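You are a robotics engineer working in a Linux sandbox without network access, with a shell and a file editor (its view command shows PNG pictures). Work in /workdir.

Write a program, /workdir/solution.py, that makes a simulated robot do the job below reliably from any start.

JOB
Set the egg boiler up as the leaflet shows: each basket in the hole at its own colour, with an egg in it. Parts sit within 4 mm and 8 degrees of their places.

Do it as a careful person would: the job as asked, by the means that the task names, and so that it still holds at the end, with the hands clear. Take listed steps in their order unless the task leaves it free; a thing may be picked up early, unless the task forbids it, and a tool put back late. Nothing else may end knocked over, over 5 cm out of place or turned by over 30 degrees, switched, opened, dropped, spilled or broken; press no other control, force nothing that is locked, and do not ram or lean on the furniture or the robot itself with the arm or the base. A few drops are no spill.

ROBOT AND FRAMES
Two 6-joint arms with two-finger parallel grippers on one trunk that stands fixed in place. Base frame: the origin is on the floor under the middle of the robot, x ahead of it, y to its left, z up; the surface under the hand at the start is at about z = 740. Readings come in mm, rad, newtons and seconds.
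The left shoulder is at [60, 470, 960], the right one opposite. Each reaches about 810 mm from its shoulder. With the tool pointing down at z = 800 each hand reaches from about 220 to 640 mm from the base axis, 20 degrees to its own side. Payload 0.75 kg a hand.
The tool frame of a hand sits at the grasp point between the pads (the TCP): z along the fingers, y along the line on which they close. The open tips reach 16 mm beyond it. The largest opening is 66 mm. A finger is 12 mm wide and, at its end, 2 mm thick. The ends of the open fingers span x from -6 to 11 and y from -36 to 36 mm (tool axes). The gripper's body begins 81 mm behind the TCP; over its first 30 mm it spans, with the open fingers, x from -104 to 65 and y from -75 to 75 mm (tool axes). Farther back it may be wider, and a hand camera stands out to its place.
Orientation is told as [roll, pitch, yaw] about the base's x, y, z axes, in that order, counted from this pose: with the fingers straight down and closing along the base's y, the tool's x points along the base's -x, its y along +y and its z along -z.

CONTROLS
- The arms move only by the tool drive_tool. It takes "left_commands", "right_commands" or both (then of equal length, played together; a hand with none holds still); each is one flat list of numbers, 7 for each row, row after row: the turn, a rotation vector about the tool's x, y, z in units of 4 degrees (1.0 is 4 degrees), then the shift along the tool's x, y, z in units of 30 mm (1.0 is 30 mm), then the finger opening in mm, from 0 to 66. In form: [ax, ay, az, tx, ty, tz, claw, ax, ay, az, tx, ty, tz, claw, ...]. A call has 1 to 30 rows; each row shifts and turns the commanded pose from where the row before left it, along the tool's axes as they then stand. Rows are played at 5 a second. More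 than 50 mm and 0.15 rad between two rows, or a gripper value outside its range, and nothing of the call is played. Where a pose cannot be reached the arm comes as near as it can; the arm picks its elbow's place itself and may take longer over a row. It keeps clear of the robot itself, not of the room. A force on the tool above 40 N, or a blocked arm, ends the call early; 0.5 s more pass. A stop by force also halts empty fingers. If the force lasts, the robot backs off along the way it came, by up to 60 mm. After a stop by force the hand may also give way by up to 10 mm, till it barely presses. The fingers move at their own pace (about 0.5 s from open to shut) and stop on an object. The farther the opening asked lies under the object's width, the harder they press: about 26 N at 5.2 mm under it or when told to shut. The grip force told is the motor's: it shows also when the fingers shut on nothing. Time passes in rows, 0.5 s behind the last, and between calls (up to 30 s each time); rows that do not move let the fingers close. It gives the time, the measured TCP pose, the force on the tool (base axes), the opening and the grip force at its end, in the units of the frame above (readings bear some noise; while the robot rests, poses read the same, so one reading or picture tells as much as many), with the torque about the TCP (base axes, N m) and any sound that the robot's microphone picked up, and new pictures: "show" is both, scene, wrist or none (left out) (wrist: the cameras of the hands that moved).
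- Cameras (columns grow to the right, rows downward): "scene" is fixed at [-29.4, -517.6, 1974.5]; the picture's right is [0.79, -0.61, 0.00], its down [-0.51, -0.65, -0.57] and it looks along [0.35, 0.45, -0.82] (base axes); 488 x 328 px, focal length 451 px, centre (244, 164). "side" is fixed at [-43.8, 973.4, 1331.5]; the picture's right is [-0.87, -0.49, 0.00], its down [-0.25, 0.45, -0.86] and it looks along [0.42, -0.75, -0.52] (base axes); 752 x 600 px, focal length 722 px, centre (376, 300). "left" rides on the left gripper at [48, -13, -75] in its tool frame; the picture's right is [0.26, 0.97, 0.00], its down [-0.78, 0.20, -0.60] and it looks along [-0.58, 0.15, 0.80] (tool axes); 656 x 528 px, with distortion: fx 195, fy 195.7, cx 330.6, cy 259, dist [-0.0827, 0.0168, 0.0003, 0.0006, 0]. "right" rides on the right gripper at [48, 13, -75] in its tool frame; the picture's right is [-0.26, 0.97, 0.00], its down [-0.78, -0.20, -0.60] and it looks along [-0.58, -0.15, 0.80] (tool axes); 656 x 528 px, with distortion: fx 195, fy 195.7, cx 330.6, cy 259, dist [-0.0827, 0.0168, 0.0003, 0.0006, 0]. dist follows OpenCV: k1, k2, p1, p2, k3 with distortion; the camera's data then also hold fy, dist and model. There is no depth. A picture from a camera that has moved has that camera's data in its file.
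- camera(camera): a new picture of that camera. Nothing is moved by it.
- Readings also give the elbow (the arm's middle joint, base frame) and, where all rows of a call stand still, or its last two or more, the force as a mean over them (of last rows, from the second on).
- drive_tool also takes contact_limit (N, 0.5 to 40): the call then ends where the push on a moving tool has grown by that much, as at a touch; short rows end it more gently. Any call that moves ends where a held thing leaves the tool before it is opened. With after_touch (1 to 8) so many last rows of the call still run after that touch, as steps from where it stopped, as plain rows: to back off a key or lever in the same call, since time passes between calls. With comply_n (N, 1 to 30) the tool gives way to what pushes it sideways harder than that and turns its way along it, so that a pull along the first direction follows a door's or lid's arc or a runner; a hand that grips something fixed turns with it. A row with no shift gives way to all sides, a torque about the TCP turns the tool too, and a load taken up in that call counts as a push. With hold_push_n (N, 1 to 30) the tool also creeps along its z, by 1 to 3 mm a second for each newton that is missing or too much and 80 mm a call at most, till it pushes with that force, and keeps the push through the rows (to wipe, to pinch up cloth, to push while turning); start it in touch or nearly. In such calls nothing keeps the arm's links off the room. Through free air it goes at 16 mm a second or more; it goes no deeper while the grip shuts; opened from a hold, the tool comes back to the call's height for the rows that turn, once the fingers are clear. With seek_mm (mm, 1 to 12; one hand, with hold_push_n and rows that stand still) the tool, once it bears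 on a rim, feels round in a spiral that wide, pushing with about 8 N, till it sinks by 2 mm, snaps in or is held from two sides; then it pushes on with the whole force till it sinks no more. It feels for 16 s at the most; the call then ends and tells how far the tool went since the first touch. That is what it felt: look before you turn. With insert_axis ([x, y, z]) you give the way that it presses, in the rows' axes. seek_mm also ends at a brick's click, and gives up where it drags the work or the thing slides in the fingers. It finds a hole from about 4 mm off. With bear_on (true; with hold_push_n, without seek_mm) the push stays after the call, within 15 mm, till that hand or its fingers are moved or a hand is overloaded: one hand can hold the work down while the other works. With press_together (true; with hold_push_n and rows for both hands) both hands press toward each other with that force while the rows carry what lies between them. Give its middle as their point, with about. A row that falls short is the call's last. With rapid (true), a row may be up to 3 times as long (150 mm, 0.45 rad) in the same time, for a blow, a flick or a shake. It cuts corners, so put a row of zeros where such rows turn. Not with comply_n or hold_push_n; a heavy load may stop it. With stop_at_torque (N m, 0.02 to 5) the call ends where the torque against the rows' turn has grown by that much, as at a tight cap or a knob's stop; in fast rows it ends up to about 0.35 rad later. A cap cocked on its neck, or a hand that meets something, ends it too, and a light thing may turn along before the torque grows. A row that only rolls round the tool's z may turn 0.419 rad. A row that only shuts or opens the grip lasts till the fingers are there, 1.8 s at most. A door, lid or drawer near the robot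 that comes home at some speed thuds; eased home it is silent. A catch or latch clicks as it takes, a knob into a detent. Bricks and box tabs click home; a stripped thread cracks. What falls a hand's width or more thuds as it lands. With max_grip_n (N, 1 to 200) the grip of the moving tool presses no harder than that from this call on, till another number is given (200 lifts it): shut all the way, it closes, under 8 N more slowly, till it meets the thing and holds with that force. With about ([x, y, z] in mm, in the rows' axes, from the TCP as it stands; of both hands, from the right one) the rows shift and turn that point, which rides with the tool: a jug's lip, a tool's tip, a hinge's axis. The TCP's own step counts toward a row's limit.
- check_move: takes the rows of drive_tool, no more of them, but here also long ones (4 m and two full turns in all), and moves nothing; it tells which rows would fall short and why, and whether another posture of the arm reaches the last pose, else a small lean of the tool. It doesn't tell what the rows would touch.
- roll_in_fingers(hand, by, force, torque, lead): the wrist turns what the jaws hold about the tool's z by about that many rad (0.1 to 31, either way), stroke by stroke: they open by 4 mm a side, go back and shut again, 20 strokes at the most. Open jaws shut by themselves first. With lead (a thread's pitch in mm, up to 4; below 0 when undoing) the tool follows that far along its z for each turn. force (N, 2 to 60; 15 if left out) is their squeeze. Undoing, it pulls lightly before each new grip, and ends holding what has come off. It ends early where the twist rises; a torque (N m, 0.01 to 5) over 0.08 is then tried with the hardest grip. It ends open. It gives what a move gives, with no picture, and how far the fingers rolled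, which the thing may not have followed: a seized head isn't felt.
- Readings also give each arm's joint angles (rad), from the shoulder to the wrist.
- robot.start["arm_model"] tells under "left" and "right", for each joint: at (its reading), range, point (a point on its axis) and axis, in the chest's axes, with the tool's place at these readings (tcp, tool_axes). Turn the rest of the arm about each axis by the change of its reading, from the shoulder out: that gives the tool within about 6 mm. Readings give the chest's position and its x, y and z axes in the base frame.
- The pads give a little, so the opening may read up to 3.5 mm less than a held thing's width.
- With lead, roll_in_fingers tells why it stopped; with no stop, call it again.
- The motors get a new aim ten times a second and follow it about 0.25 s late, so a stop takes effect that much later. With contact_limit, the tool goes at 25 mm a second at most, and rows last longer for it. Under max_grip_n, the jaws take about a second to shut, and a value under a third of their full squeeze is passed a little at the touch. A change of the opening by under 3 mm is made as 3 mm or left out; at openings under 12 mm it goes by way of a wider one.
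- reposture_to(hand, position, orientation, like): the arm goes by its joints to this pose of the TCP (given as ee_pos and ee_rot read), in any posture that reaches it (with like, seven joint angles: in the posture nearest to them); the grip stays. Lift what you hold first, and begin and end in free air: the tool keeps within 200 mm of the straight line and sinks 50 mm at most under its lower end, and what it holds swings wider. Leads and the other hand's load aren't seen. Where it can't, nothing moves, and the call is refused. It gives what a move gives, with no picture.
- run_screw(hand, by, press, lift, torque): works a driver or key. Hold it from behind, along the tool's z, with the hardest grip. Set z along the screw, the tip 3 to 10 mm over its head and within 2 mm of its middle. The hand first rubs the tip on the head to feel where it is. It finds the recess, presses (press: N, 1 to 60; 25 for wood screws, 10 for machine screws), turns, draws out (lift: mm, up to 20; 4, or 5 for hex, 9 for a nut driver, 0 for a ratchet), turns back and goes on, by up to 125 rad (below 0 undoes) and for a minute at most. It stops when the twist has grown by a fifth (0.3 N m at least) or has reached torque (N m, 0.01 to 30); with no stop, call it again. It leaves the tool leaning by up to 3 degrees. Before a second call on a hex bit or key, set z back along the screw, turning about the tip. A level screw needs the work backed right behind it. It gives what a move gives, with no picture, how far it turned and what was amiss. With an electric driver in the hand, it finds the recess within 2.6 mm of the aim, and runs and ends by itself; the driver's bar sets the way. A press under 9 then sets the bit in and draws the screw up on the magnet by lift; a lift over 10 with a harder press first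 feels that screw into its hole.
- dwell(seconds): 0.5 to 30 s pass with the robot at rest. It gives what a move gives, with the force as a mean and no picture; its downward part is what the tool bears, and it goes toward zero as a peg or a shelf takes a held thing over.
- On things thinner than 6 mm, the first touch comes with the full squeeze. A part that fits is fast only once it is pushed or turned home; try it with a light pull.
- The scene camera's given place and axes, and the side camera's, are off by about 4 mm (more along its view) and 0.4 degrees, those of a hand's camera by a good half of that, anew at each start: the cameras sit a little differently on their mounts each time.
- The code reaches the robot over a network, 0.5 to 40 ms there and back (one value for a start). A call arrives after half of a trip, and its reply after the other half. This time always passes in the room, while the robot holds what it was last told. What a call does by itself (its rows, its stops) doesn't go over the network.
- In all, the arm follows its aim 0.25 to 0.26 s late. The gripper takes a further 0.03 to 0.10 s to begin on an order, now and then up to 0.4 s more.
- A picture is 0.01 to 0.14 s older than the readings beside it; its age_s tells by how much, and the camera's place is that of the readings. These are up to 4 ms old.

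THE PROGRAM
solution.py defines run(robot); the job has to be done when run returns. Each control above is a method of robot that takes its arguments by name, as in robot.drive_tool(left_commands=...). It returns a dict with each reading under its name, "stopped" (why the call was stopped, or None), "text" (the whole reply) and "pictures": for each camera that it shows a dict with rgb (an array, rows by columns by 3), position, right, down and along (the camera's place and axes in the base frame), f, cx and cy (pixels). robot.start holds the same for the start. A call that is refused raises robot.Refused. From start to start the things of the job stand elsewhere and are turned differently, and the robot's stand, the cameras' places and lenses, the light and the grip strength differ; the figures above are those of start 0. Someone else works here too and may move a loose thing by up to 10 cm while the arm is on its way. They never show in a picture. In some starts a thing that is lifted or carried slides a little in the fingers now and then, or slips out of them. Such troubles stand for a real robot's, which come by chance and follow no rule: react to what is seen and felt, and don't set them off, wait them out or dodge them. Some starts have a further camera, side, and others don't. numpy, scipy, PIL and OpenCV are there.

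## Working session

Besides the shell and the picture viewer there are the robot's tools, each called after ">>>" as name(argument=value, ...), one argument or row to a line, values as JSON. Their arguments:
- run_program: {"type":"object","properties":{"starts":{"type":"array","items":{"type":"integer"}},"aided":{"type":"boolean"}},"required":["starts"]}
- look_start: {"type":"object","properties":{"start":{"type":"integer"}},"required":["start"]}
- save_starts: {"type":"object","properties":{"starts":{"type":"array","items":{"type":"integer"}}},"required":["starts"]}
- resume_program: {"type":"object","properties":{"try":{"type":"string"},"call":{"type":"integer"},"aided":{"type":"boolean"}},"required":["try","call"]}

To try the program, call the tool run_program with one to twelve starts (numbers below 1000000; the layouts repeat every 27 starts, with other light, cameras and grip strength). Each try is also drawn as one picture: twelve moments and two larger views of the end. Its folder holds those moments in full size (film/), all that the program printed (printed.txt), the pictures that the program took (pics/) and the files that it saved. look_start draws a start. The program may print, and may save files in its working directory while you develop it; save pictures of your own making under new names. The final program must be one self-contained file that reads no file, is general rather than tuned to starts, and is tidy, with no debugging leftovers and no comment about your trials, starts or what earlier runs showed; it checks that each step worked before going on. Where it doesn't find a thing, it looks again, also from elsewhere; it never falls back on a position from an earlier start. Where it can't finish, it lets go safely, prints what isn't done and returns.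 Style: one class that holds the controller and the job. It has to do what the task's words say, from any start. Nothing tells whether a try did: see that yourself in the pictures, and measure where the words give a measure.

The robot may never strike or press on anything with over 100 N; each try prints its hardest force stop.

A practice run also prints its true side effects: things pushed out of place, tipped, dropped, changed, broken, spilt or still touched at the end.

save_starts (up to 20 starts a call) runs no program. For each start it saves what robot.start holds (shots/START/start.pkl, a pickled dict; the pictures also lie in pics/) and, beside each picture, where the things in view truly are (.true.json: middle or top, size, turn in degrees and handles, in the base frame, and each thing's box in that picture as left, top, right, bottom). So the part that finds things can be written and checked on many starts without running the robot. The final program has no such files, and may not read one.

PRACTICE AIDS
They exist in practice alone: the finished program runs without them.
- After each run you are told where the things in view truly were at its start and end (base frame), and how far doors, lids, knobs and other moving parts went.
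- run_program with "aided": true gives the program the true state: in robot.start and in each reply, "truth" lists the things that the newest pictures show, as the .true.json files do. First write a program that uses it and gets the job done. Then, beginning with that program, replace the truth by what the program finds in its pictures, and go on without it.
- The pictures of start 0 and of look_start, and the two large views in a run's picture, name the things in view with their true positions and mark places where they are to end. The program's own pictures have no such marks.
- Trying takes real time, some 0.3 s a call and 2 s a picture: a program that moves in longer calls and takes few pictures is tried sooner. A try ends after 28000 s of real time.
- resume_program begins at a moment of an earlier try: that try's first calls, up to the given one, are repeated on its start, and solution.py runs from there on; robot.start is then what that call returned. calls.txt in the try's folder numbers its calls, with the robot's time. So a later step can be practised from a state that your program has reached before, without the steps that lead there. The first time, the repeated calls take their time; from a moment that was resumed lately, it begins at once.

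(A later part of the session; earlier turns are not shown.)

```bash
cd /workdir && cat src/30_image.py src/50_belief.py
```

```text
# ------------------------------------------------------------------ pictures

TABLE_RGB = np.array([136.0, 156.0, 132.0])
HUES = {"red": (2, 11, 0.45), "egg": (30, 9, 0.28), "yellow": (52, 8, 0.47), "green": (128, 20, 0.42),
        "blue": (220, 16, 0.4), "purple": (268, 18, 0.3)}
ROUNDS = ((1.0, 0.2), (0.3, 0.05), (0.05, 0.01))
ARM_RADIUS = 48.0


def project(lens, camera, points):
    """Pixel places of points, and whether each lies in the picture."""
    local = (points - camera[:3, 3]) @ camera[:3, :3]
    depth = np.maximum(local[..., 2], 1.0)
    x, y = local[..., 0] / depth, local[..., 1] / depth
    k1, k2, p1, p2, k3 = lens.dist
    r2 = x * x + y * y
    gain = 1 + r2 * (k1 + r2 * (k2 + r2 * k3))
    u = lens.fx * (x * gain + 2 * p1 * x * y + p2 * (r2 + 2 * x * x)) + lens.cx - 0.5
    v = lens.fy * (y * gain + p1 * (r2 + 2 * y * y) + 2 * p2 * x * y) + lens.cy - 0.5
    return np.stack([u, v], -1), (local[..., 2] > 10) & (u > 3) & (u < lens.width - 4) & (v > 3) & (v < lens.height - 4)


def sample(image, pixels):
    flat = np.clip(pixels, -1e3, 1e4).astype(np.float32).reshape(-1, 2)
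    grid = np.pad(flat, ((0, 1024 - len(flat) % 1024), (0, 0))).reshape(-1, 1024, 2)
    values = cv2.remap(image, grid, None, cv2.INTER_LINEAR, borderMode=cv2.BORDER_REPLICATE)
    return values.reshape((-1,) + image.shape[2:])[:len(flat)].reshape(pixels.shape[:-1] + image.shape[2:])


def ramp(value, low, high):
    return np.clip((value - low) / (high - low), 0, 1)


def colour_maps(rgb):
    """For each colour, how much each pixel of a white-balanced picture looks like it (0 to 1)."""
    hue, saturation, value = cv2.split(cv2.cvtColor(rgb, cv2.COLOR_RGB2HSV))

    def tinted(centre, width, least):
        off = np.abs((hue - centre + 180) % 360 - 180)
        return ramp(off, width + 6, width) * ramp(saturation, least * 0.7, least * 1.1) * ramp(value, 15, 35)

    maps = {name: tinted(*spec) for name, spec in HUES.items()}
    red, green, blue = cv2.split(rgb)
    maps["table"] = ramp(np.maximum(red, blue) / (green + 1), 0.95, 0.905) * ramp(saturation, 0.45, 0.33) * ramp(value, 40, 70)
    plain = ramp(saturation, 0.4, 0.28) * (1 - maps["table"])
    maps["steel"] = plain * ramp(value, 25, 50)
    maps["white"] = plain * ramp(value, 70, 110)
    maps["paper"] = maps["white"] * ramp(blue - red, 10, 2) * ramp(saturation, 0.2, 0.15)
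    maps["black"] = np.maximum(ramp(value, 60, 40), plain * ramp(value, 125, 85))
    return maps


def hidden_by(body, T, eye, points, margin):
    """Which points a convex body at pose T, grown by margin, hides from the eye."""
    start = (eye - T[:3, 3]) @ T[:3, :3]
    rays = (points - eye) @ T[:3, :3]
    length = np.linalg.norm(rays, axis=1)
    rays = rays / length[:, None]
    ahead = body.centre - start
    along = np.clip(rays @ ahead, 0, length)
    near = np.linalg.norm(ahead - rays * along[:, None], axis=1) < np.linalg.norm(body.half) + margin
    hidden = np.zeros(len(points), bool)
    if near.any():
        rays, length = rays[near], length[near]
        slope = rays @ body.planes[:, :3].T + 1e-12
        reach = (margin - body.planes[:, :3] @ start - body.planes[:, 3]) / slope
        enter = np.where(slope < 0, reach, 0).max(1)
        leave = np.where(slope > 0, reach, np.inf).min(1)
        blocked = (enter < leave) & (enter < length - 1)
        if body.mouth:
            entry = start + rays * enter[:, None] - body.centre
            through_mouth = (entry[:, 2] > body.half[2] + margin - 0.01) & (np.abs(entry[:, :2]) < body.mouth).all(1)
            blocked &= ~(through_mouth & (leave > length - 2))
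        hidden[near] = blocked
    return hidden


def showing(edges, T, eye):
    """Which pieces of an edge set are turned so that they make an edge for the eye."""
    local = np.r_[(eye - T[:3, 3]) @ T[:3, :3], 1.0]
    return (edges.face_a @ local > 0) != (edges.face_b @ local > 0)


def edge_candidates(view, edges, reach, keep=4):
    """Offsets along the edges' normals at which the picture has an edge, and how well each suits."""
    pixels, normals, colours = edges.pixels, edges.normals, edges.colours
    steps = np.arange(-reach - 2, reach + 2.25, 0.5)
    line = pixels[:, None] + normals[:, None] * steps[:, None]
    aside = normals[:, None, ::-1] * [1, -1]
    profile = sum(sample(view.tone, line + k * aside) for k in (-1, 0, 1)) / 3
    slope = np.linalg.norm(profile[:, 2:] - profile[:, :-2], axis=2)
    own = np.zeros(line.shape[:2])
    for colour in set(colours):
        own[colours == colour] = sample(view.maps[colour], line[colours == colour])
    before, here, after = slope[:, 2:-4], slope[:, 3:-3], slope[:, 4:-2]
    quality = ((here >= before) & (here > after)) * here ** 2 / (here ** 2 + 0.4 ** 2)
    quality *= (0.15 + 0.85 * own[:, :-8]) * (1 - 0.7 * own[:, 8:])
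    offset = steps[4:-4] + 0.25 * np.clip((after - before) / np.maximum(2 * here - before - after, 1e-6), -1, 1)
    best = np.argsort(-quality, axis=1)[:, :keep]
    return np.take_along_axis(offset, best, 1), np.take_along_axis(quality, best, 1)


def in_sight(view, items, points, owners, arm_radius):
    """Which points are hidden neither by the items nor by an arm. owners index into items."""
    eye = view.camera[:3, 3]
    rays, length = unit(points - eye), np.linalg.norm(points - eye, axis=1)
    balls = view.arm_points - eye
    along = rays @ balls.T
    free = ~(((balls ** 2).sum(1) - along ** 2 < arm_radius ** 2) & (along > 0) & (along < length[:, None])).any(1)
    for k, (_, look, T) in enumerate(items):
        for body in look.solids:
            for chosen, margin in ((free & (owners != k), 1.5), (free & (owners == k), -0.3)):
                if chosen.any():
                    free[chosen] = ~hidden_by(body, T, eye, points[chosen], margin)
    return free


def outline(view, items, wanted, arms=True):
    """The pieces of edge that a view should show of the wanted items, and how a shift moves each across itself."""
    parts = []
    for k in wanted:
        _, look, T = items[k]
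        for edges in look.edges:
            on = showing(edges, T, view.camera[:3, 3])
            parts.append((apply(T, edges.middle[on]), edges.span[on] @ T[:3, :3].T, edges.outward[on] @ T[:3, :3].T,
                          np.full(on.sum(), k), np.full(on.sum(), edges.colour), np.full(on.sum(), edges.telling)))
    columns = [np.concatenate(column) for column in zip(*parts)]
    keep = project(view.lens, view.camera, columns[0])[1]
    keep[keep] = in_sight(view, items, columns[0][keep], columns[3][keep], ARM_RADIUS * arms)
    points, spans, outward, owners, colours, telling = (column[keep] for column in columns)
    pixels = project(view.lens, view.camera, points)[0]
    slopes = np.stack([project(view.lens, view.camera, points + 0.01 * axis)[0] - pixels for axis in np.eye(3)], -1) / 0.01
    tangents = np.einsum("nij,nj->ni", slopes, spans)
    normals = unit(tangents)[:, ::-1] * [1, -1]
    normals *= np.sign(np.einsum("ni,nij,nj->n", normals, slopes, outward))[:, None]
    return Record(points=points, pixels=pixels, normals=normals, colours=colours, owners=owners, telling=telling,
                  pulls=np.einsum("ni,nij->nj", normals, slopes),
                  weights=np.minimum(1, np.linalg.norm(tangents, axis=1) / 5))


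def search_reach(rows, prior, share):
    """How many pixels to either side an edge may lie."""
    return int(np.clip(2.5 * share * np.sqrt(((rows @ prior) * rows).sum(1).max(initial=0)), 4, 28))


def align(rows, weights, offsets, quality, prior, moved, shares):
    """One round of a robust fit of edges that have several candidates each.

    rows tell how the state moves each edge; it has already moved from its prior mean by moved.
    Gives the further step, the new covariance and how well each edge was found.
    """
    spread = np.sqrt(np.maximum(((rows @ prior) * rows).sum(1), 0))
    step = np.zeros_like(moved)
    for share in np.geomspace(*shares, 7):
        blur = np.hypot(np.minimum(share * spread, 15), 1.0 + share)
        votes = quality * np.exp(-0.5 * ((offsets - (rows @ step)[:, None]) / blur[:, None]) ** 2)
        found = votes.sum(1) / (votes.sum(1) + 0.15)
        measured = (votes * offsets).sum(1) / (votes.sum(1) + 1e-12) + rows @ moved
        weighted = rows.T * (found * weights / blur ** 2)
        posterior = np.linalg.solve(np.eye(len(prior)) + prior @ (weighted @ rows), prior)
        step = posterior @ (weighted @ measured) - moved
    votes = (quality * np.exp(-0.5 * (offsets - (rows @ step)[:, None]) ** 2)).sum(1)
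    return step, (posterior + posterior.T) / 2, votes / (votes + 0.15)


def agreement(found, weights, telling):
    """How well a thing's edges were found, from 0 to about 0.85. Its handle or marks have to agree as well."""
    whole = weights @ found / (weights.sum() + 1e-9)
    return min(whole, 0.1 + ((weights * telling) @ found + whole) / (weights @ telling + 1))


def contrast(view, edges, moves, margin):
    """For each move of the edges, how much more of their colour lies just inside them than just outside."""
    score = np.zeros(len(moves))
    for colour in set(edges.colours):
        own = np.flatnonzero(edges.colours == colour)
        some = own[::len(own) // 40 + 1]
        weights = edges.weights[some] * edges.weights[own].sum() / edges.weights[some].sum()
        for side in (-1, 1):
            points = edges.points[some] + side * margin * unit(edges.pulls[some])
            pixels, inside = project(view.lens, view.camera, apply(moves, points))
            score -= side * ((sample(view.maps[colour], pixels) - 0.5) * inside) @ weights
    return score


# ------------------------------------------------------------------ the controller and the job

ARM_DOUBT = np.r_[np.array([0.6, 0.5, 0.5, 2.5, 2.5, 2.5]) * DEG, 8, 8, 4, 0.3 * DEG, 0.3 * DEG, 0]
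SAG = np.array([0, 2.8, 1.6, 15, 11, 0]) * 1e-3
FRICTION = np.array([1.5, 12, 5.5, 2.2, 2.2, 2.5]) * 1e-3
PARKED = np.array([0.0, -0.45, 1.7, 0.0, 1.55, 0.0])
LANDMARKS = ("boiler", "pan", "rack", "red", "yellow", "green", "blue", "purple")
LOOKOUTS = [lattice(x, (170, 370, 570, -20, -190, -360), TABLE) for x in (460, 660, 310)]
REGRIP_COST = 2.5
LIMITS = {"moves": 9, "touch-ups": 3, "searches": 6}
SEATED = np.array([8.0, 4.5, 7 * DEG, 30 * DEG])
EXACT = {"rack": np.array([2.0, 4.5, 7 * DEG, 30 * DEG]), "basket": np.array([3.3, 4.5, 7 * DEG, 5 * DEG])}
SINK = {"pan": 2.5, "rack": 1.0, "basket": 0.0, "egg": 1.0}
CLOSE_ABOVE, BEARING, SHUT = 24.0, 7.0, 1.0
GOOD_MATCH, POOR_MATCH, NO_MATCH = 0.55, 0.45, 0.3


def doubt(across, height, tilt, yaw):
    """The covariance of a pose, from standard deviations in mm and degrees."""
    return np.diag([across, across, height, tilt * DEG, tilt * DEG, yaw * DEG]) ** 2


AT_REST, ADRIFT = doubt(4, 0.3, 0.3, 6), doubt(5, 5, 8, 8)


class EggBoilerJob:
    """Tracks the parts and the errors of arms and cameras in one Kalman filter, and does the job.

    A step that does not work out raises a RuntimeError; the job is then planned anew from what is seen.
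    """

    def __init__(self, robot):
        self.robot = robot
        self.reading = robot.start
        self.covariance = np.zeros((0, 0))
        self.arms, self.cameras, self.things, self.tries = {}, {}, {}, Counter()
        for hand in HANDS:
            self.arms[hand] = Record(slot=self.add_slot(np.diag(ARM_DOUBT) ** 2), error=np.zeros(12), load=None, opening=66.0,
                                     goal=self.joints(hand), pictured=self.joints(hand), aim=None, anchored=False,
                                     drag=np.zeros(6), trim=np.zeros(6))
        for name, picture in robot.start["pictures"].items():
            axes = np.column_stack([picture["right"], picture["down"], picture["along"]])
            mount = pose(Rotation.from_matrix(axes).as_matrix(), picture["position"])
            if name in HANDS:
                mount = inverse(self.read_tool(name)) @ mount
            spread = doubt(1.5, 2, 0.2, 0.2) if name in HANDS else doubt(5, 5, 0.4, 0.4)
            self.cameras[name] = Record(slot=self.add_slot(spread), pose=mount, gain=1.0, oriented=name not in HANDS)
        self.jitter = Record(slot=self.add_slot(np.zeros((6, 6))), pose=np.eye(4))
        for name in [*LANDMARKS, *(f"egg {k + 1}" for k in range(len(SEATS))), "flat", "white", "leaflet"]:
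            look = name.split()[0]
            self.things[name] = Record(name=name, kind="basket" if name in SEATS else look, shape=SHAPES[look],
                                       slot=self.add_slot(np.zeros((6, 6))), pose=None, lost=True, holder=None,
                                       missed=False, vague=False, shown=0.0, match=0.0)

    # -------------------------------------------------------------- belief

    def add_slot(self, covariance):
        size = len(self.covariance)
        self.covariance = np.pad(self.covariance, (0, len(covariance)))
        self.covariance[size:, size:] = covariance
        return slice(size, size + len(covariance))

    def believe(self, item, T, covariance):
        """Starts the estimate of a pose afresh."""
        item.pose, item.lost, item.missed = T, False, False
        self.covariance[item.slot] = self.covariance[:, item.slot] = 0
        self.loosen(item, covariance)

    def loosen(self, item, covariance):
        self.covariance[item.slot, item.slot] += covariance

    def correct(self, step):
        for arm in self.arms.values():
            arm.error = arm.error + step[arm.slot]
        for item in [*self.cameras.values(), self.jitter, *self.known()]:
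            item.pose = nudged(item.pose, step[item.slot])

    def known(self, kind=None):
        return [thing for thing in self.things.values() if not thing.lost and kind in (None, thing.kind)]

    def where(self, thing):
        return self.tool(thing.holder) @ thing.pose if thing.holder else thing.pose

    def covers(self, thing, points, margin=0.0):
        """Which points lie over or under a thing."""
        return (np.abs(apply(inverse(self.where(thing)), points)[:, :2]) < thing.shape.half + margin).all(1)

    def contents(self, base):
        """The things that stand in another one."""
        return [thing for thing in self.things.values()
                if thing.kind in CONTENTS.get(base.kind, ()) and thing.pose is not None and base.pose is not None
                and not thing.holder and self.covers(base, thing.pose[None, :3, 3])[0]]

    def relocate(self, thing, T, covariance):
        """Believes a thing to be elsewhere, and what stands in it to have gone along."""
        for content in [] if thing.holder else self.contents(thing):
            self.believe(content, T @ inverse(thing.pose) @ content.pose, doubt(2, 0.5, 0.5, 2))
        self.believe(thing, T, covariance)

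    def jostle(self, thing, covariance):
        """Allows that a thing has been pushed, along with what stands in it."""
        G = np.zeros((len(self.covariance), 6))
        for rider in [thing, *self.contents(thing)]:
            G[rider.slot] = transport((rider.pose - thing.pose)[:3, 3])
        self.covariance += G @ covariance @ G.T

    def assume(self, thing, T, covariance):
        """Takes it as measured that a thing has the pose T."""
        P = self.covariance
        gain = P[:, thing.slot] @ np.linalg.inv(P[thing.slot, thing.slot] + covariance)
        self.correct(gain @ difference(T, thing.pose))
        self.covariance = P - gain @ P[thing.slot]

    def floor_under(self, thing, points):
        """The height at which a thing would stand at each of these points."""
        heights = np.full(len(points), TABLE)
        for base in self.known():
            if base.kind in FLOORS and thing.kind in CONTENTS[base.kind] and not base.holder:
                heights = np.maximum(heights, self.covers(base, points) * (base.pose[2, 3] + FLOORS[base.kind]))
        return heights

    def resting(self, thing, T, within=4.5):
        """The pose T set flat on what is under it, or None if it is far from that."""
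        floor = self.floor_under(thing, T[None, :3, 3])[0]
        return standing(*T[:2, 3], yaw_of(T), floor) if abs(T[2, 3] - floor) < within and tilt_of(T) < 1.6 * within * DEG else None

    def level(self, thing, within=4.5):
        """Takes a thing that seems to stand nearly flat to stand quite so."""
        T = self.resting(thing, thing.pose, within)
        if T is not None:
            self.assume(thing, T, AT_REST + doubt(100, 0, 0, 100))

    def homes(self, thing):
        return self.things["boiler"].pose @ HOMES[thing.name.split()[0]]

    def misfit(self, thing):
        """How far a part is from its place in the boiler: across, in height, in tilt and in turn."""
        off = min(inverse(self.homes(thing)) @ self.where(thing), key=lambda T: np.hypot(*T[:2, 3]) + abs(yaw_of(T)))
        return np.abs([np.hypot(*off[:2, 3]), off[2, 3], tilt_of(off), yaw_of(off) * (thing.kind != "egg")])

    def seated(self, thing, tolerance=SEATED):
        loose = thing.kind in GRASPS and not (thing.lost or thing.holder or self.things["boiler"].lost)
        return loose and (self.misfit(thing) < tolerance).all()

    @staticmethod
    def slack(thing, share):
        """The covariance of a held part's sliding and swivelling between the pads."""
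        wobble = WOBBLE[thing.kind] * DEG
        G = transport(thing.pose[:3, 3] - (PAD_X, 0, 10)) * share * np.array([1, 0.1, 1, wobble, 2 * DEG, wobble / 2])
        return G @ G.T

    def age(self):
        """Lets the belief allow for what may have changed since the last picture."""
        for hand, arm in self.arms.items():
            q = self.joints(hand)
            stretched = abs(ramp(q[2], 0.75, 0.45) - ramp(arm.pictured[2], 0.75, 0.45))
            share = min(np.abs(q - arm.pictured).max(), 0.5) + stretched * (80 * np.linalg.norm(arm.error[3:5])) ** 2
            self.loosen(arm, np.diag(0.015 * ARM_DOUBT) ** 2 + share * block_diag(np.zeros((6, 6)), doubt(1, 0.3, 0.03, 0.07)))
            arm.pictured = q
        for thing in self.known():
            push = doubt(0.4, 0.01, 0.01, 25 / thing.shape.half.max())
            if thing.holder:
                self.loosen(thing, self.slack(thing, 0.4))
            elif any(np.linalg.norm((self.tool(hand) - thing.pose)[:3, 3]) < 180 for hand in HANDS):
                self.jostle(thing, push)
                if self.seated(thing):
                    home = min(self.homes(thing), key=lambda T: np.linalg.norm(T - thing.pose))
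                    free_turn = doubt(0, 1, 1, 1e4 * (thing.kind in ("basket", "egg")))
                    self.assume(thing, home if thing.kind != "egg" else pose(thing.pose[:3, :3], home[:3, 3]), 100 * push + free_turn)

    def read_tool(self, hand):
        R = Rotation.from_euler("xyz", self.reading[hand + "_ee_rot"]).as_matrix() @ DOWN
        return pose(R, self.reading[hand + "_ee_pos"])

    def joints(self, hand):
        return np.delete(self.reading[hand + "_joint angles"], 2) * JOINT_SIGN[hand]

    def width(self, hand):
        return self.reading[hand + "_gripper_width"]

    def footing(self, hand):
        """How the whole arm stands off its nominal place."""
        shoulder = pose(p=SHOULDER[hand])
        return nudged(shoulder, self.arms[hand].error[6:]) @ inverse(shoulder)

    def tool(self, hand, q=None):
        """The true tool pose at the joint readings q (the present ones if left out)."""
        q = self.joints(hand) if q is None else q
        return self.footing(hand) @ forward(hand, q + self.arms[hand].error[:6])

    def posture(self, hand, T):
        """The joint readings at which the tool truly has the pose T."""
        return backward(hand, inverse(self.footing(hand)) @ T) - self.arms[hand].error[:6]

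    def near_posture(self, hand, T, like):
        """A posture within the joints' range for the tool pose T; at the end of its reach the tool leans."""
        tip = pose(p=self.tip(hand))
        for _ in range(60):
            q = self.posture(hand, T)
            if q[2] > JOINT_LOW[2]:
                break
            lean = 0.005 * unit(np.cross(T[:3, 2], T[:3, 3] - SHOULDER[hand]))
            T = nudged(T @ tip, np.r_[0, 0, 0, lean]) @ inverse(tip)
        q[5] = like[5] + (q[5] - like[5] + np.pi) % (2 * np.pi) - np.pi
        return np.clip(q, JOINT_LOW - 0.04, JOINT_HIGH + 0.04)

    def tip(self, hand):
        """The point that has to be led exactly, in the tool frame: between the pads, or the foot of the load."""
        load = self.arms[hand].load
        return load.pose[:3, 3] if load else np.array([PAD_X, 0, 10])

    # -------------------------------------------------------------- tracking

    def develop(self, name, picture):
        """A view: a picture, white-balanced on the table top, with its colour maps and the robot's readings."""
        rgb = np.asarray(picture["rgb"], np.float32)
        lens = Record(fx=picture["f"], fy=picture.get("fy", picture["f"]), cx=picture["cx"], cy=picture["cy"],
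                      dist=picture.get("dist", np.zeros(5)), width=rgb.shape[1],
                      height=rgb.shape[0] * (0.86 if name in HANDS else 1))
        view = Record(name=name, lens=lens, jitter=np.eye(4), postures={hand: self.joints(hand) for hand in HANDS},
                      widths={hand: self.width(hand) for hand in HANDS})
        self.situate(view)
        pixels, inside = project(lens, view.camera, lattice(range(260, 800, 10), range(-450, 750, 10), TABLE))
        colours = sample(rgb, pixels)[inside]
        greenish = colours[(colours[:, 1] > 0.54 * (colours[:, 0] + colours[:, 2])) & (colours[:, 1] > 50)]
        camera = self.cameras[name]
        if len(greenish) > 100:
            camera.gain = (TABLE_RGB / np.median(greenish, 0)).astype(np.float32)
        rgb = cv2.GaussianBlur(rgb * camera.gain, (0, 0), 0.6)
        view.tone, view.maps = np.sqrt(rgb + 4), colour_maps(rgb)
        return view

    def situate(self, view):
        """Notes in a view where its camera and the robot's parts are believed to have been."""
        view.tools, view.robot, bends = {}, [], []
        for hand, q in view.postures.items():
            T = view.tools[hand] = self.tool(hand, q) @ (view.jitter if hand == view.name else np.eye(4))
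            for side, look in FINGERS.items():
                watched = hand == view.name and self.arms[hand].opening > 0
                view.robot.append((None, Record(solids=look.solids, edges=look.edges if watched else []),
                                   T @ pose(p=(0, side * view.widths[hand] / 2, 0))))
            if hand != view.name:
                view.robot.append((None, Record(solids=PALM + [LENS_BOX[hand]], edges=[]), T))
            bends.append([SHOULDER[hand] - 130 * UP, *arm_chain(hand, q)[2][1:4]])
        view.arm_points = np.linspace(np.array(bends)[:, :-1], np.array(bends)[:, 1:], 8).reshape(-1, 3)
        view.camera = view.tools.get(view.name, np.eye(4)) @ self.cameras[view.name].pose

    def scenery(self, view, but=None):
        """All that a view may show, as (thing or None, shape, pose)."""
        return [(thing, thing.shape, view.tools.get(thing.holder, np.eye(4)) @ thing.pose)
                for thing in self.known() if thing is not but] + view.robot

    def sensitivity(self, view, thing):
        """How the state moves a thing (None: the camera's fingers) as a view shows it, as a twist."""
        def twist(origin, R=np.eye(3)):
            return np.block([[R, np.cross(origin, R.T).T], [np.zeros((3, 3)), R]])

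        def of_arm(hand):
            G = np.zeros((6, len(self.covariance)))
            if hand in HANDS:
                arm = self.arms[hand]
                _, axes, points = arm_chain(hand, view.postures[hand] + arm.error[:6])
                G[:, arm.slot] = np.hstack([np.vstack([np.cross(points, axes).T, axes.T]), twist(SHOULDER[hand])])
                if hand == view.name:
                    G[:, self.jitter.slot] = twist(view.tools[hand][:3, 3], view.tools[hand][:3, :3])
            return G

        def of_item(item, hand):
            G, parent = of_arm(hand), view.tools.get(hand, np.eye(4))
            G[:, item.slot] = twist((parent @ item.pose)[:3, 3], parent[:3, :3])
            return G

        moved = of_item(thing, thing.holder) if thing else of_arm(view.name)
        return moved - of_item(self.cameras[view.name], view.name)

    def track(self, view, rounds=ROUNDS):
        """Fits the belief to the edges in a view. Notes for each thing how much of it shows, and how well."""
        self.believe(self.jitter, view.jitter, doubt(0.4, 0.4, 0.1, 0.1))
        self.situate(view)
        things = self.known()
        prior, moved = self.covariance, np.zeros(len(self.covariance))
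        trust = np.ones(len(self.scenery(view)))
        for shares in rounds if things else ():
            items = self.scenery(view)
            edges = outline(view, items, [k for k, item in enumerate(items) if item[1] is not SHAPES["leaflet"]])
            screws = np.c_[edges.pulls, np.cross(edges.points, edges.pulls)]
            rows = np.zeros((len(screws), len(prior)))
            for k in set(edges.owners):
                rows[edges.owners == k] = screws[edges.owners == k] @ self.sensitivity(view, items[k][0])
            candidates = edge_candidates(view, edges, search_reach(rows, prior, shares[0]))
            step, self.covariance, found = align(rows, edges.weights * trust[edges.owners], *candidates, prior, moved, shares)
            self.correct(step)
            moved, view.jitter = moved + step, self.jitter.pose
            self.situate(view)
            for k, thing in enumerate(things):
                weights = edges.weights * (edges.owners == k)
                thing.shown, thing.match = weights.sum(), agreement(found, weights, edges.telling)
                trust[k] = ramp(thing.match, 0.15, 0.35)
            view.edges, view.found = edges, found  # DEBUG
        for thing in things:
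            if thing.shown > 20:
                thing.missed = thing.match < (GOOD_MATCH if thing.missed else NO_MATCH)

    def fit(self, thing, T, prior, views):
        """Fits one thing's pose to the edges in some views, which may disagree a little. The belief stays as it is."""
        joint = block_diag(prior, np.eye(3 * len(views)) * (len(views) > 1) * 0.7)
        moved = np.zeros(len(joint))
        for shares in ROUNDS:
            parts = []
            for view, own, offset in zip(views, np.eye(len(views)), moved[6:].reshape(-1, 3)):
                parent = view.tools.get(thing.holder, np.eye(4))
                edges = outline(view, [(thing, thing.shape, parent @ shifted(T, offset))] + self.scenery(view, thing), [0])
                pulls = edges.pulls @ parent[:3, :3]
                rows = np.c_[pulls, np.cross(apply(inverse(parent), edges.points) - T[:3, 3], pulls), np.kron(own, pulls)]
                candidates = edge_candidates(view, edges, search_reach(rows, joint, shares[0]))
                parts.append((rows, edges.weights, edges.telling, *candidates))
            rows, weights, telling, offsets, quality = (np.concatenate(column) for column in zip(*parts))
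            step, _, found = align(rows, weights, offsets, quality, joint, moved, shares)
            T, moved = nudged(T, step[:6]), moved + step
        close = (quality * np.exp(-2 * (offsets - (rows @ step)[:, None]) ** 2)).max(1)
        return Record(pose=T, prior=prior, shown=weights.sum(), match=agreement(found, weights, telling),
                      closeness=weights @ close / (weights.sum() + 1))
```

```bash
cd /workdir && cat src/55_find.py src/60_motion.py
```

```text
    # -------------------------------------------------------------- finding

    def orient(self, view):
        """Finds roughly how far a wrist is off its readings, from the things already known."""
        hand, items = view.name, self.scenery(view)
        edges = outline(view, items, range(len(self.known())))
        _, axes, points = arm_chain(hand, self.joints(hand))
        errors = lattice(*[range(-9, 10)] * 3) * DEG
        moves = pose(Rotation.from_rotvec(-errors @ axes[3:]).as_matrix(), points[3]) @ pose(p=-points[3])
        if edges.weights.sum() > 150:
            self.arms[hand].error[3:6] += errors[(contrast(view, edges, moves, 7) - 300 * (errors ** 2).sum(1)).argmax()]
            self.cameras[hand].oriented = True

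    def sites(self, thing, views, reach):
        """Points on the table, or on what stands there, over which the views leave room for a thing."""
        mesh, height, _ = SEARCH[thing.kind]
        sites = lattice(np.arange(210 + thing.shape.half.min(), 900, mesh), range(-530, 790, mesh), TABLE)
        if reach:
            sites = sites[np.linalg.norm((sites - thing.pose[:3, 3])[:, :2], axis=1) < reach]
        for other in self.known():
            nested = thing.kind in CONTENTS.get(other.kind, ()) or other.kind in CONTENTS.get(thing.kind, ())
            nested = nested and any(part.kind == "flat" or self.tries["moves", part.name] for part in (thing, other))
            if not (other is thing or other.holder or nested):
                local = apply(inverse(other.pose), sites + 15 * UP)
                sites = sites[distance_to(other.shape.solids[0], local) > 0.5 * thing.shape.half.min()]
        sites[:, 2] = self.floor_under(thing, sites)
        if reach:
            sites = np.vstack([sites, sites[sites[:, 2] > TABLE] + 14 * UP])
        likely, empty = np.zeros((2, len(sites)))
        for view in views:
            colour = view.maps[thing.shape.edges[0].colour] if thing.kind in ("basket", "egg") else 1 - view.maps["table"]
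            pixels, inside = project(view.lens, view.camera, sites + height * UP)
            likely += inside & (sample(cv2.blur(colour, (5, 5)), pixels) > 0.3)
            empty += inside & (sample(cv2.blur(view.maps["table"], (5, 5)), pixels) > 0.85)
        return sites[(likely > 0) & (empty < 0.4 * likely)]

    def guesses(self, thing, views, reach, count=6):
        """The few distinct poses at rest that best suit the colours in the views."""
        mesh, _, rests = SEARCH[thing.kind]
        sites = self.sites(thing, views, reach)

        def best_move(T, moves, margin):
            scores = sum(contrast(view, outline(view, [(thing, thing.shape, T)], [0], False), moves, margin) for view in views)
            return scores.max(), moves[scores.argmax()] @ T

        ranked, chosen = [], []
        _, tiles = np.unique(sites[:, :2] // (14 * mesh), axis=0, return_inverse=True)
        for tile in set(tiles.ravel()):
            here = sites[tiles.ravel() == tile]
            ranked += [best_move(shifted(rest, here.mean(0)), pose(p=here - here.mean(0)), 0.65 * mesh) for rest in rests]
        for score, T in sorted(ranked, key=lambda entry: -entry[0]):
            if score > 1 and len(chosen) < count and all(np.abs(difference(T, other) / ([25] * 3 + [0.35] * 3)).max() > 1 for other in chosen):
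                chosen.append(T)
        x, y, yaw = lattice(*[np.linspace(-0.6, 0.6, 7)] * 3).T
        return [best_move(T, standing(T[0, 3] + mesh * x, T[1, 3] + mesh * y, 10 * DEG * yaw, T[2, 3]) @ pose(p=-T[:3, 3]),
                          2 + 0.12 * mesh)[1] for T in chosen]

    def find(self, thing, views, reach=None):
        """Searches the views for a thing, within reach of its last place or anywhere. Tells whether it was found."""
        for view in views:
            self.situate(view)
        starts, fits = [], []
        for T in self.guesses(thing, views, reach) + [thing.pose] * bool(reach):
            flat = self.resting(thing, T)
            if flat is not None:
                starts.append((flat, AT_REST + doubt(0, 3 * (thing.kind == "egg"), 0, 0), 0.08))
            if flat is None or reach:
                starts.append((T, ADRIFT, 0))
        for T, prior, bonus in starts:
            fit = self.fit(thing, T, prior, views)
            if POOR_MATCH < fit.match < 0.7:
                fit = self.fit(thing, fit.pose, prior, views)
            self.note("guess", thing.name, fit.pose[:3, 3], yaw_of(fit.pose) / DEG, tilt_of(fit.pose) / DEG, fit.shown, fit.match)
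            taken = any(other is not thing and np.linalg.norm(spot(fit.pose - self.where(other), 25 * UP)) < 30
                        for other in self.known(thing.kind))
            if fit.match > GOOD_MATCH and fit.shown > {"egg": 3.5, "basket": 8}.get(thing.kind, 35) and not taken:
                fits.append(((fit.match - POOR_MATCH + bonus) * np.sqrt(fit.shown), fit))
        if fits:
            best = max(fits, key=lambda entry: entry[0])[1]
            self.relocate(thing, best.pose, best.prior + doubt(20 / len(views) ** 2, 0, 0, 0))
            thing.vague = thing.kind == "egg" and (len(views) == 1 or tilt_of(best.pose) > 5 * DEG)
            self.note("found", thing.name, best.pose[:3, 3], yaw_of(best.pose) / DEG, tilt_of(best.pose) / DEG, best.shown, best.match)
        return bool(fits)

    def catch_up(self, load, view):
        """Finds a load again that has slid down between the pads."""
        down = unit(-view.tools[load.holder][2, :3] * [1, 0, 1])
        still, *slid = (self.fit(load, shifted(load.pose, slide * down), self.slack(load, share), [view])
                        for slide, share in ((0, 0.7), (0, 4), (6, 2), (12, 2), (6, 8)))
        best = max(slid, key=lambda fit: fit.closeness * (fit.shown > 0.7 * still.shown))
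        if best.closeness > still.closeness + 0.06 and best.match > max(still.match + 0.03, GOOD_MATCH):
            self.note("slid", load.name, still.match, best.match, still.closeness, best.closeness, difference(best.pose, load.pose) / [1, 1, 1, DEG, DEG, DEG])
            self.believe(load, best.pose, self.slack(load, 1))

    def absorb(self, name, picture, sought=()):
        """Brings the belief up to date with a fresh picture, and searches it for those of the sought that are missing."""
        self.age()
        view = self.develop(name, picture)
        if self.known() and not self.cameras[name].oriented:
            self.orient(view)
        if name in HANDS and self.arms[name].load:
            self.catch_up(self.arms[name].load, view)
        self.track(view)
        for thing in self.things.values():
            if thing.name in sought and (thing.lost or thing.missed) and self.find(thing, [view]):
                self.track(view, ROUNDS[-1:])
        self.note_view(view)
        return view

    def look(self, name, sought=()):
        return self.absorb(name, self.robot.camera(camera=name)["pictures"][name], sought)

    def peek(self, point, distance, earlier=(), sought=()):
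        """Looks at a point with the nearest free hand, from another side than the earlier views. Gives all the views."""
        hand = min((hand for hand in HANDS if not self.arms[hand].load), key=lambda hand: np.linalg.norm(point - SHOULDER[hand]))
        station = self.station(None, shifted(spins(16), point))
        aims = [aim for share in (1, 1.5, 2) for aim in holds((0, 0, 0), 52, 3 * share, (0,), range(-60, 61, 15), depth=-share * distance)]
        tools = station.poses[:, None] @ np.array([aim.pose for aim in aims])
        postures = self.posture(hand, tools)
        cost = self.costs(hand, None, station, aims) + 0.15 * np.abs(postures[..., 5])
        sights = unit(spot(tools, self.cameras[hand].pose[:3, 3]) - point)
        for view in earlier:
            cost += 2 * np.exp(6 * (sights @ unit(view.camera[:3, 3] - point) - 1))
        if not np.isfinite(cost.min()):
            return list(earlier)
        self.arms[hand].opening = 66.0
        self.travel(hand, postures.reshape(-1, 6)[cost.argmin()])
        return [*earlier, self.look(hand, sought)]

    def survey(self, points):
        """Looks over the table at these points and searches the views together for what is lost."""
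        for hand in HANDS:
            self.park(hand)
        unseen = [name for name in LANDMARKS if self.things[name].pose is None]
        views = [self.look(name, unseen) for name in self.cameras if name not in HANDS]
        for point in points:
            views += self.peek(point, 270, sought=unseen)
        self.compare(views)

    def compare(self, views):
        for view in views:
            self.situate(view)
        for thing in self.known():
            if thing.name in LANDMARKS and not self.tries["moves", thing.name]:
                fit = self.fit(thing, thing.pose, AT_REST, views)
                shift = np.abs(apply(fit.pose - thing.pose, thing.shape.corners)).max()
                thing.lost = fit.shown > 14 and (fit.match < GOOD_MATCH or shift > 4)
        found = [thing for thing in self.things.values()
                 if thing.lost and (thing.pose is not None and self.find(thing, views, 200) or self.find(thing, views))]
        for view in views:
            self.track(view, ROUNDS[1:])
        for thing in found:
            self.level(thing)

    def seek(self, thing):
        """Looks for a missing thing, first at its last place, then around it and then all over the table."""
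        self.tries["searches", thing.name] += 1
        self.note("seek", thing.name, thing.lost, thing.shown, thing.match)
        if not thing.lost:
            self.inspect(thing)
        nearby = [] if thing.pose is None else [ring(70, TABLE, *thing.pose[:2, 3], n=3)]
        for points in nearby + LOOKOUTS[1:] + LOOKOUTS[:1]:
            if thing.lost:
                self.survey(points)
        if thing.lost:
            self.tries["searches", thing.name] = LIMITS["searches"]

    def circle(self, point, distance):
        """Views of a point from three sides."""
        views = [self.look(hand) for hand in HANDS if self.arms[hand].load]
        for _ in range(3):
            views = self.peek(point, distance, views)
        return views

    def inspect(self, thing):
        """Finds out from close by how a thing stands or lies."""
        views = self.circle(spot(thing.pose, thing.shape.corners.mean(0)), 70 if thing.kind == "egg" else 130)
        thing.lost = True
        if views and self.find(thing, views, 50):
            if thing.kind == "egg":
                self.discern(thing, views)
            for view in views:
                self.track(view, ROUNDS[-1:])
            self.level(thing)
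        thing.missed = thing.vague = False

    def discern(self, egg, views):
        """Finds which end of an egg is its point."""
        centre = pose(p=EGG_LENGTH / 2 * UP)
        fits = []
        for tilt in range(0, 360, 45):
            T = egg.pose @ centre @ pose(turn(1, tilt * DEG)) @ inverse(centre)
            for _ in range(2):
                fits.append(self.fit(egg, T, doubt(8, 8, 20, 20), views))
                T = fits[-1].pose
        best = max(fits, key=lambda fit: fit.closeness)
        self.note("inspect", egg.name, [(int(tilt_of(f.pose) / DEG), int(100 * f.closeness)) for f in fits[1::2]])
        self.believe(egg, best.pose, ADRIFT)

    # -------------------------------------------------------------- moving

    def command_for(self, hand, q):
        """The pose to command so that the arm, for all its sag and friction, comes to the posture q."""
        arm = self.arms[hand]
        T, axes, points = arm_chain(hand, q)
        masses = [(0.8, 0.3 * points[1] + 0.7 * points[2], 2), (0.73, 0.38 * points[2] + 0.62 * points[3], 3),
                  (0.8, spot(T, (-8, 0, -110)), 6)]
        if arm.load:
            masses.append((WEIGHT[arm.load.kind], spot(T @ arm.load.pose, 25 * UP), 6))
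        torque = np.zeros(6)
        for mass, centre, n in masses:
            torque[:n] += (np.cross(centre - points[:n], -9.81e-3 * mass * UP) * axes[:n]).sum(1)
        return forward(hand, q - SAG * torque + FRICTION * arm.drag)

    def anchor(self, hand):
        """Makes the arm's commanded pose known by commanding a pose outright."""
        arm = self.arms[hand]
        arm.goal, arm.trim, arm.drag = self.joints(hand), np.zeros(6), np.zeros(6)
        arm.aim = self.command_for(hand, arm.goal)
        try:
            self.reading = self.robot.reposture_to(
                hand=hand, position=arm.aim[:3, 3].tolist(), like=np.insert(arm.goal * JOINT_SIGN[hand], 2, 0).tolist(),
                orientation=Rotation.from_matrix(arm.aim[:3, :3] @ DOWN).as_euler("xyz").tolist())
            arm.anchored = not self.reading["stopped"]
        except self.robot.Refused:
            arm.anchored = False

    def rebase(self, hand):
        """Lets the next move count from where the arm has really got to."""
        arm = self.arms[hand]
        arm.goal = self.joints(hand)
        arm.trim = difference(arm.aim, self.command_for(hand, arm.goal))

    def play(self, hand, aims, **options):
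        """Commands these poses, one a row."""
        arm, rows = self.arms[hand], []
        for aim in aims:
            step = difference(aim, arm.aim)
            count = int(max(np.linalg.norm(step[:3]) / 48, np.linalg.norm(step[3:]) / 0.145)) + 1
            for _ in range(count):
                shift, twist = step.reshape(2, 3) @ arm.aim[:3, :3] / count
                rows.append([*twist / (4 * DEG), *shift / 30, arm.opening])
                arm.aim = nudged(arm.aim, step / count)
        for first in range(0, len(rows), 30):
            commands = {hand + "_commands": np.ravel(rows[first:first + 30]).tolist()}
            self.reading = self.robot.drive_tool(**commands, **options)
            if self.reading["stopped"] or "out of reach" in self.reading["text"]:
                self.note("STOP", self.reading["text"][:300])
                arm.anchored = False
            if self.reading["stopped"]:
                arm.aim, arm.drag = self.read_tool(hand), np.zeros(6)
                self.rebase(hand)
                raise RuntimeError(self.reading["stopped"])

    def follow(self, hand, postures, **options):
        """Leads the arm through postures, one a row."""
        arm, aims = self.arms[hand], []
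        for k, q in enumerate(postures):
            heading = postures[min(k + 1, len(postures) - 1)] - arm.goal
            arm.drag = np.where(np.abs(heading) > 0.0016, np.sign(heading), arm.drag)
            arm.trim = arm.trim * np.exp(-np.abs(q - arm.goal).max() / 0.5)
            arm.goal = q
            aims.append(nudged(self.command_for(hand, q), arm.trim))
        self.play(hand, aims, **options)

    def glide(self, hand, tools, stride=10):
        """Leads the tool from where it is through poses that lie close together."""
        self.rebase(hand)
        postures = [self.arms[hand].goal]
        for T in tools:
            postures.append(self.near_posture(hand, T, postures[-1]))
        self.follow(hand, paced(hand, postures, stride))

    def inch(self, hand, T):
        """Takes the tool's tip the last bit toward where the pose T has it.

        The way across is left to the wrist, so that the stiffer joints need not turn back.
        """
        here, tip = self.tool(hand), self.tip(hand)
        lever = spot(here, tip) - spot(here, -HAND * UP)
        goal = spot(here, tip) + spot(T - here, tip) * [0.65, 0.65, 1]
        across = (goal - spot(here, tip)) * [1, 1, 0]
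        swing = np.cross(lever, across - UP * (across @ lever) / lever[2]) / (lever @ lever)
        here = nudged(here, np.r_[0, 0, 0, swing])
        self.glide(hand, [shifted(here, goal - spot(here, tip))])
        self.note_hop(hand, T)

    def travel(self, hand, goal):
        """Takes an arm to a posture through free air, the other arm being parked first."""
        for other in HANDS:
            if other != hand:
                self.park(other)
        self.follow(hand, self.passage(hand, goal))
        if not self.arms[hand].anchored:
            self.anchor(hand)

    def park(self, hand):
        if np.abs(self.arms[hand].goal - PARKED).max() > 0.1:
            self.follow(hand, self.passage(hand, PARKED))

    def grip(self, hand, opening, **options):
        arm = self.arms[hand]
        arm.opening = float(np.clip(opening, 0, 66))
        self.follow(hand, [arm.goal] * 2, **options)
```

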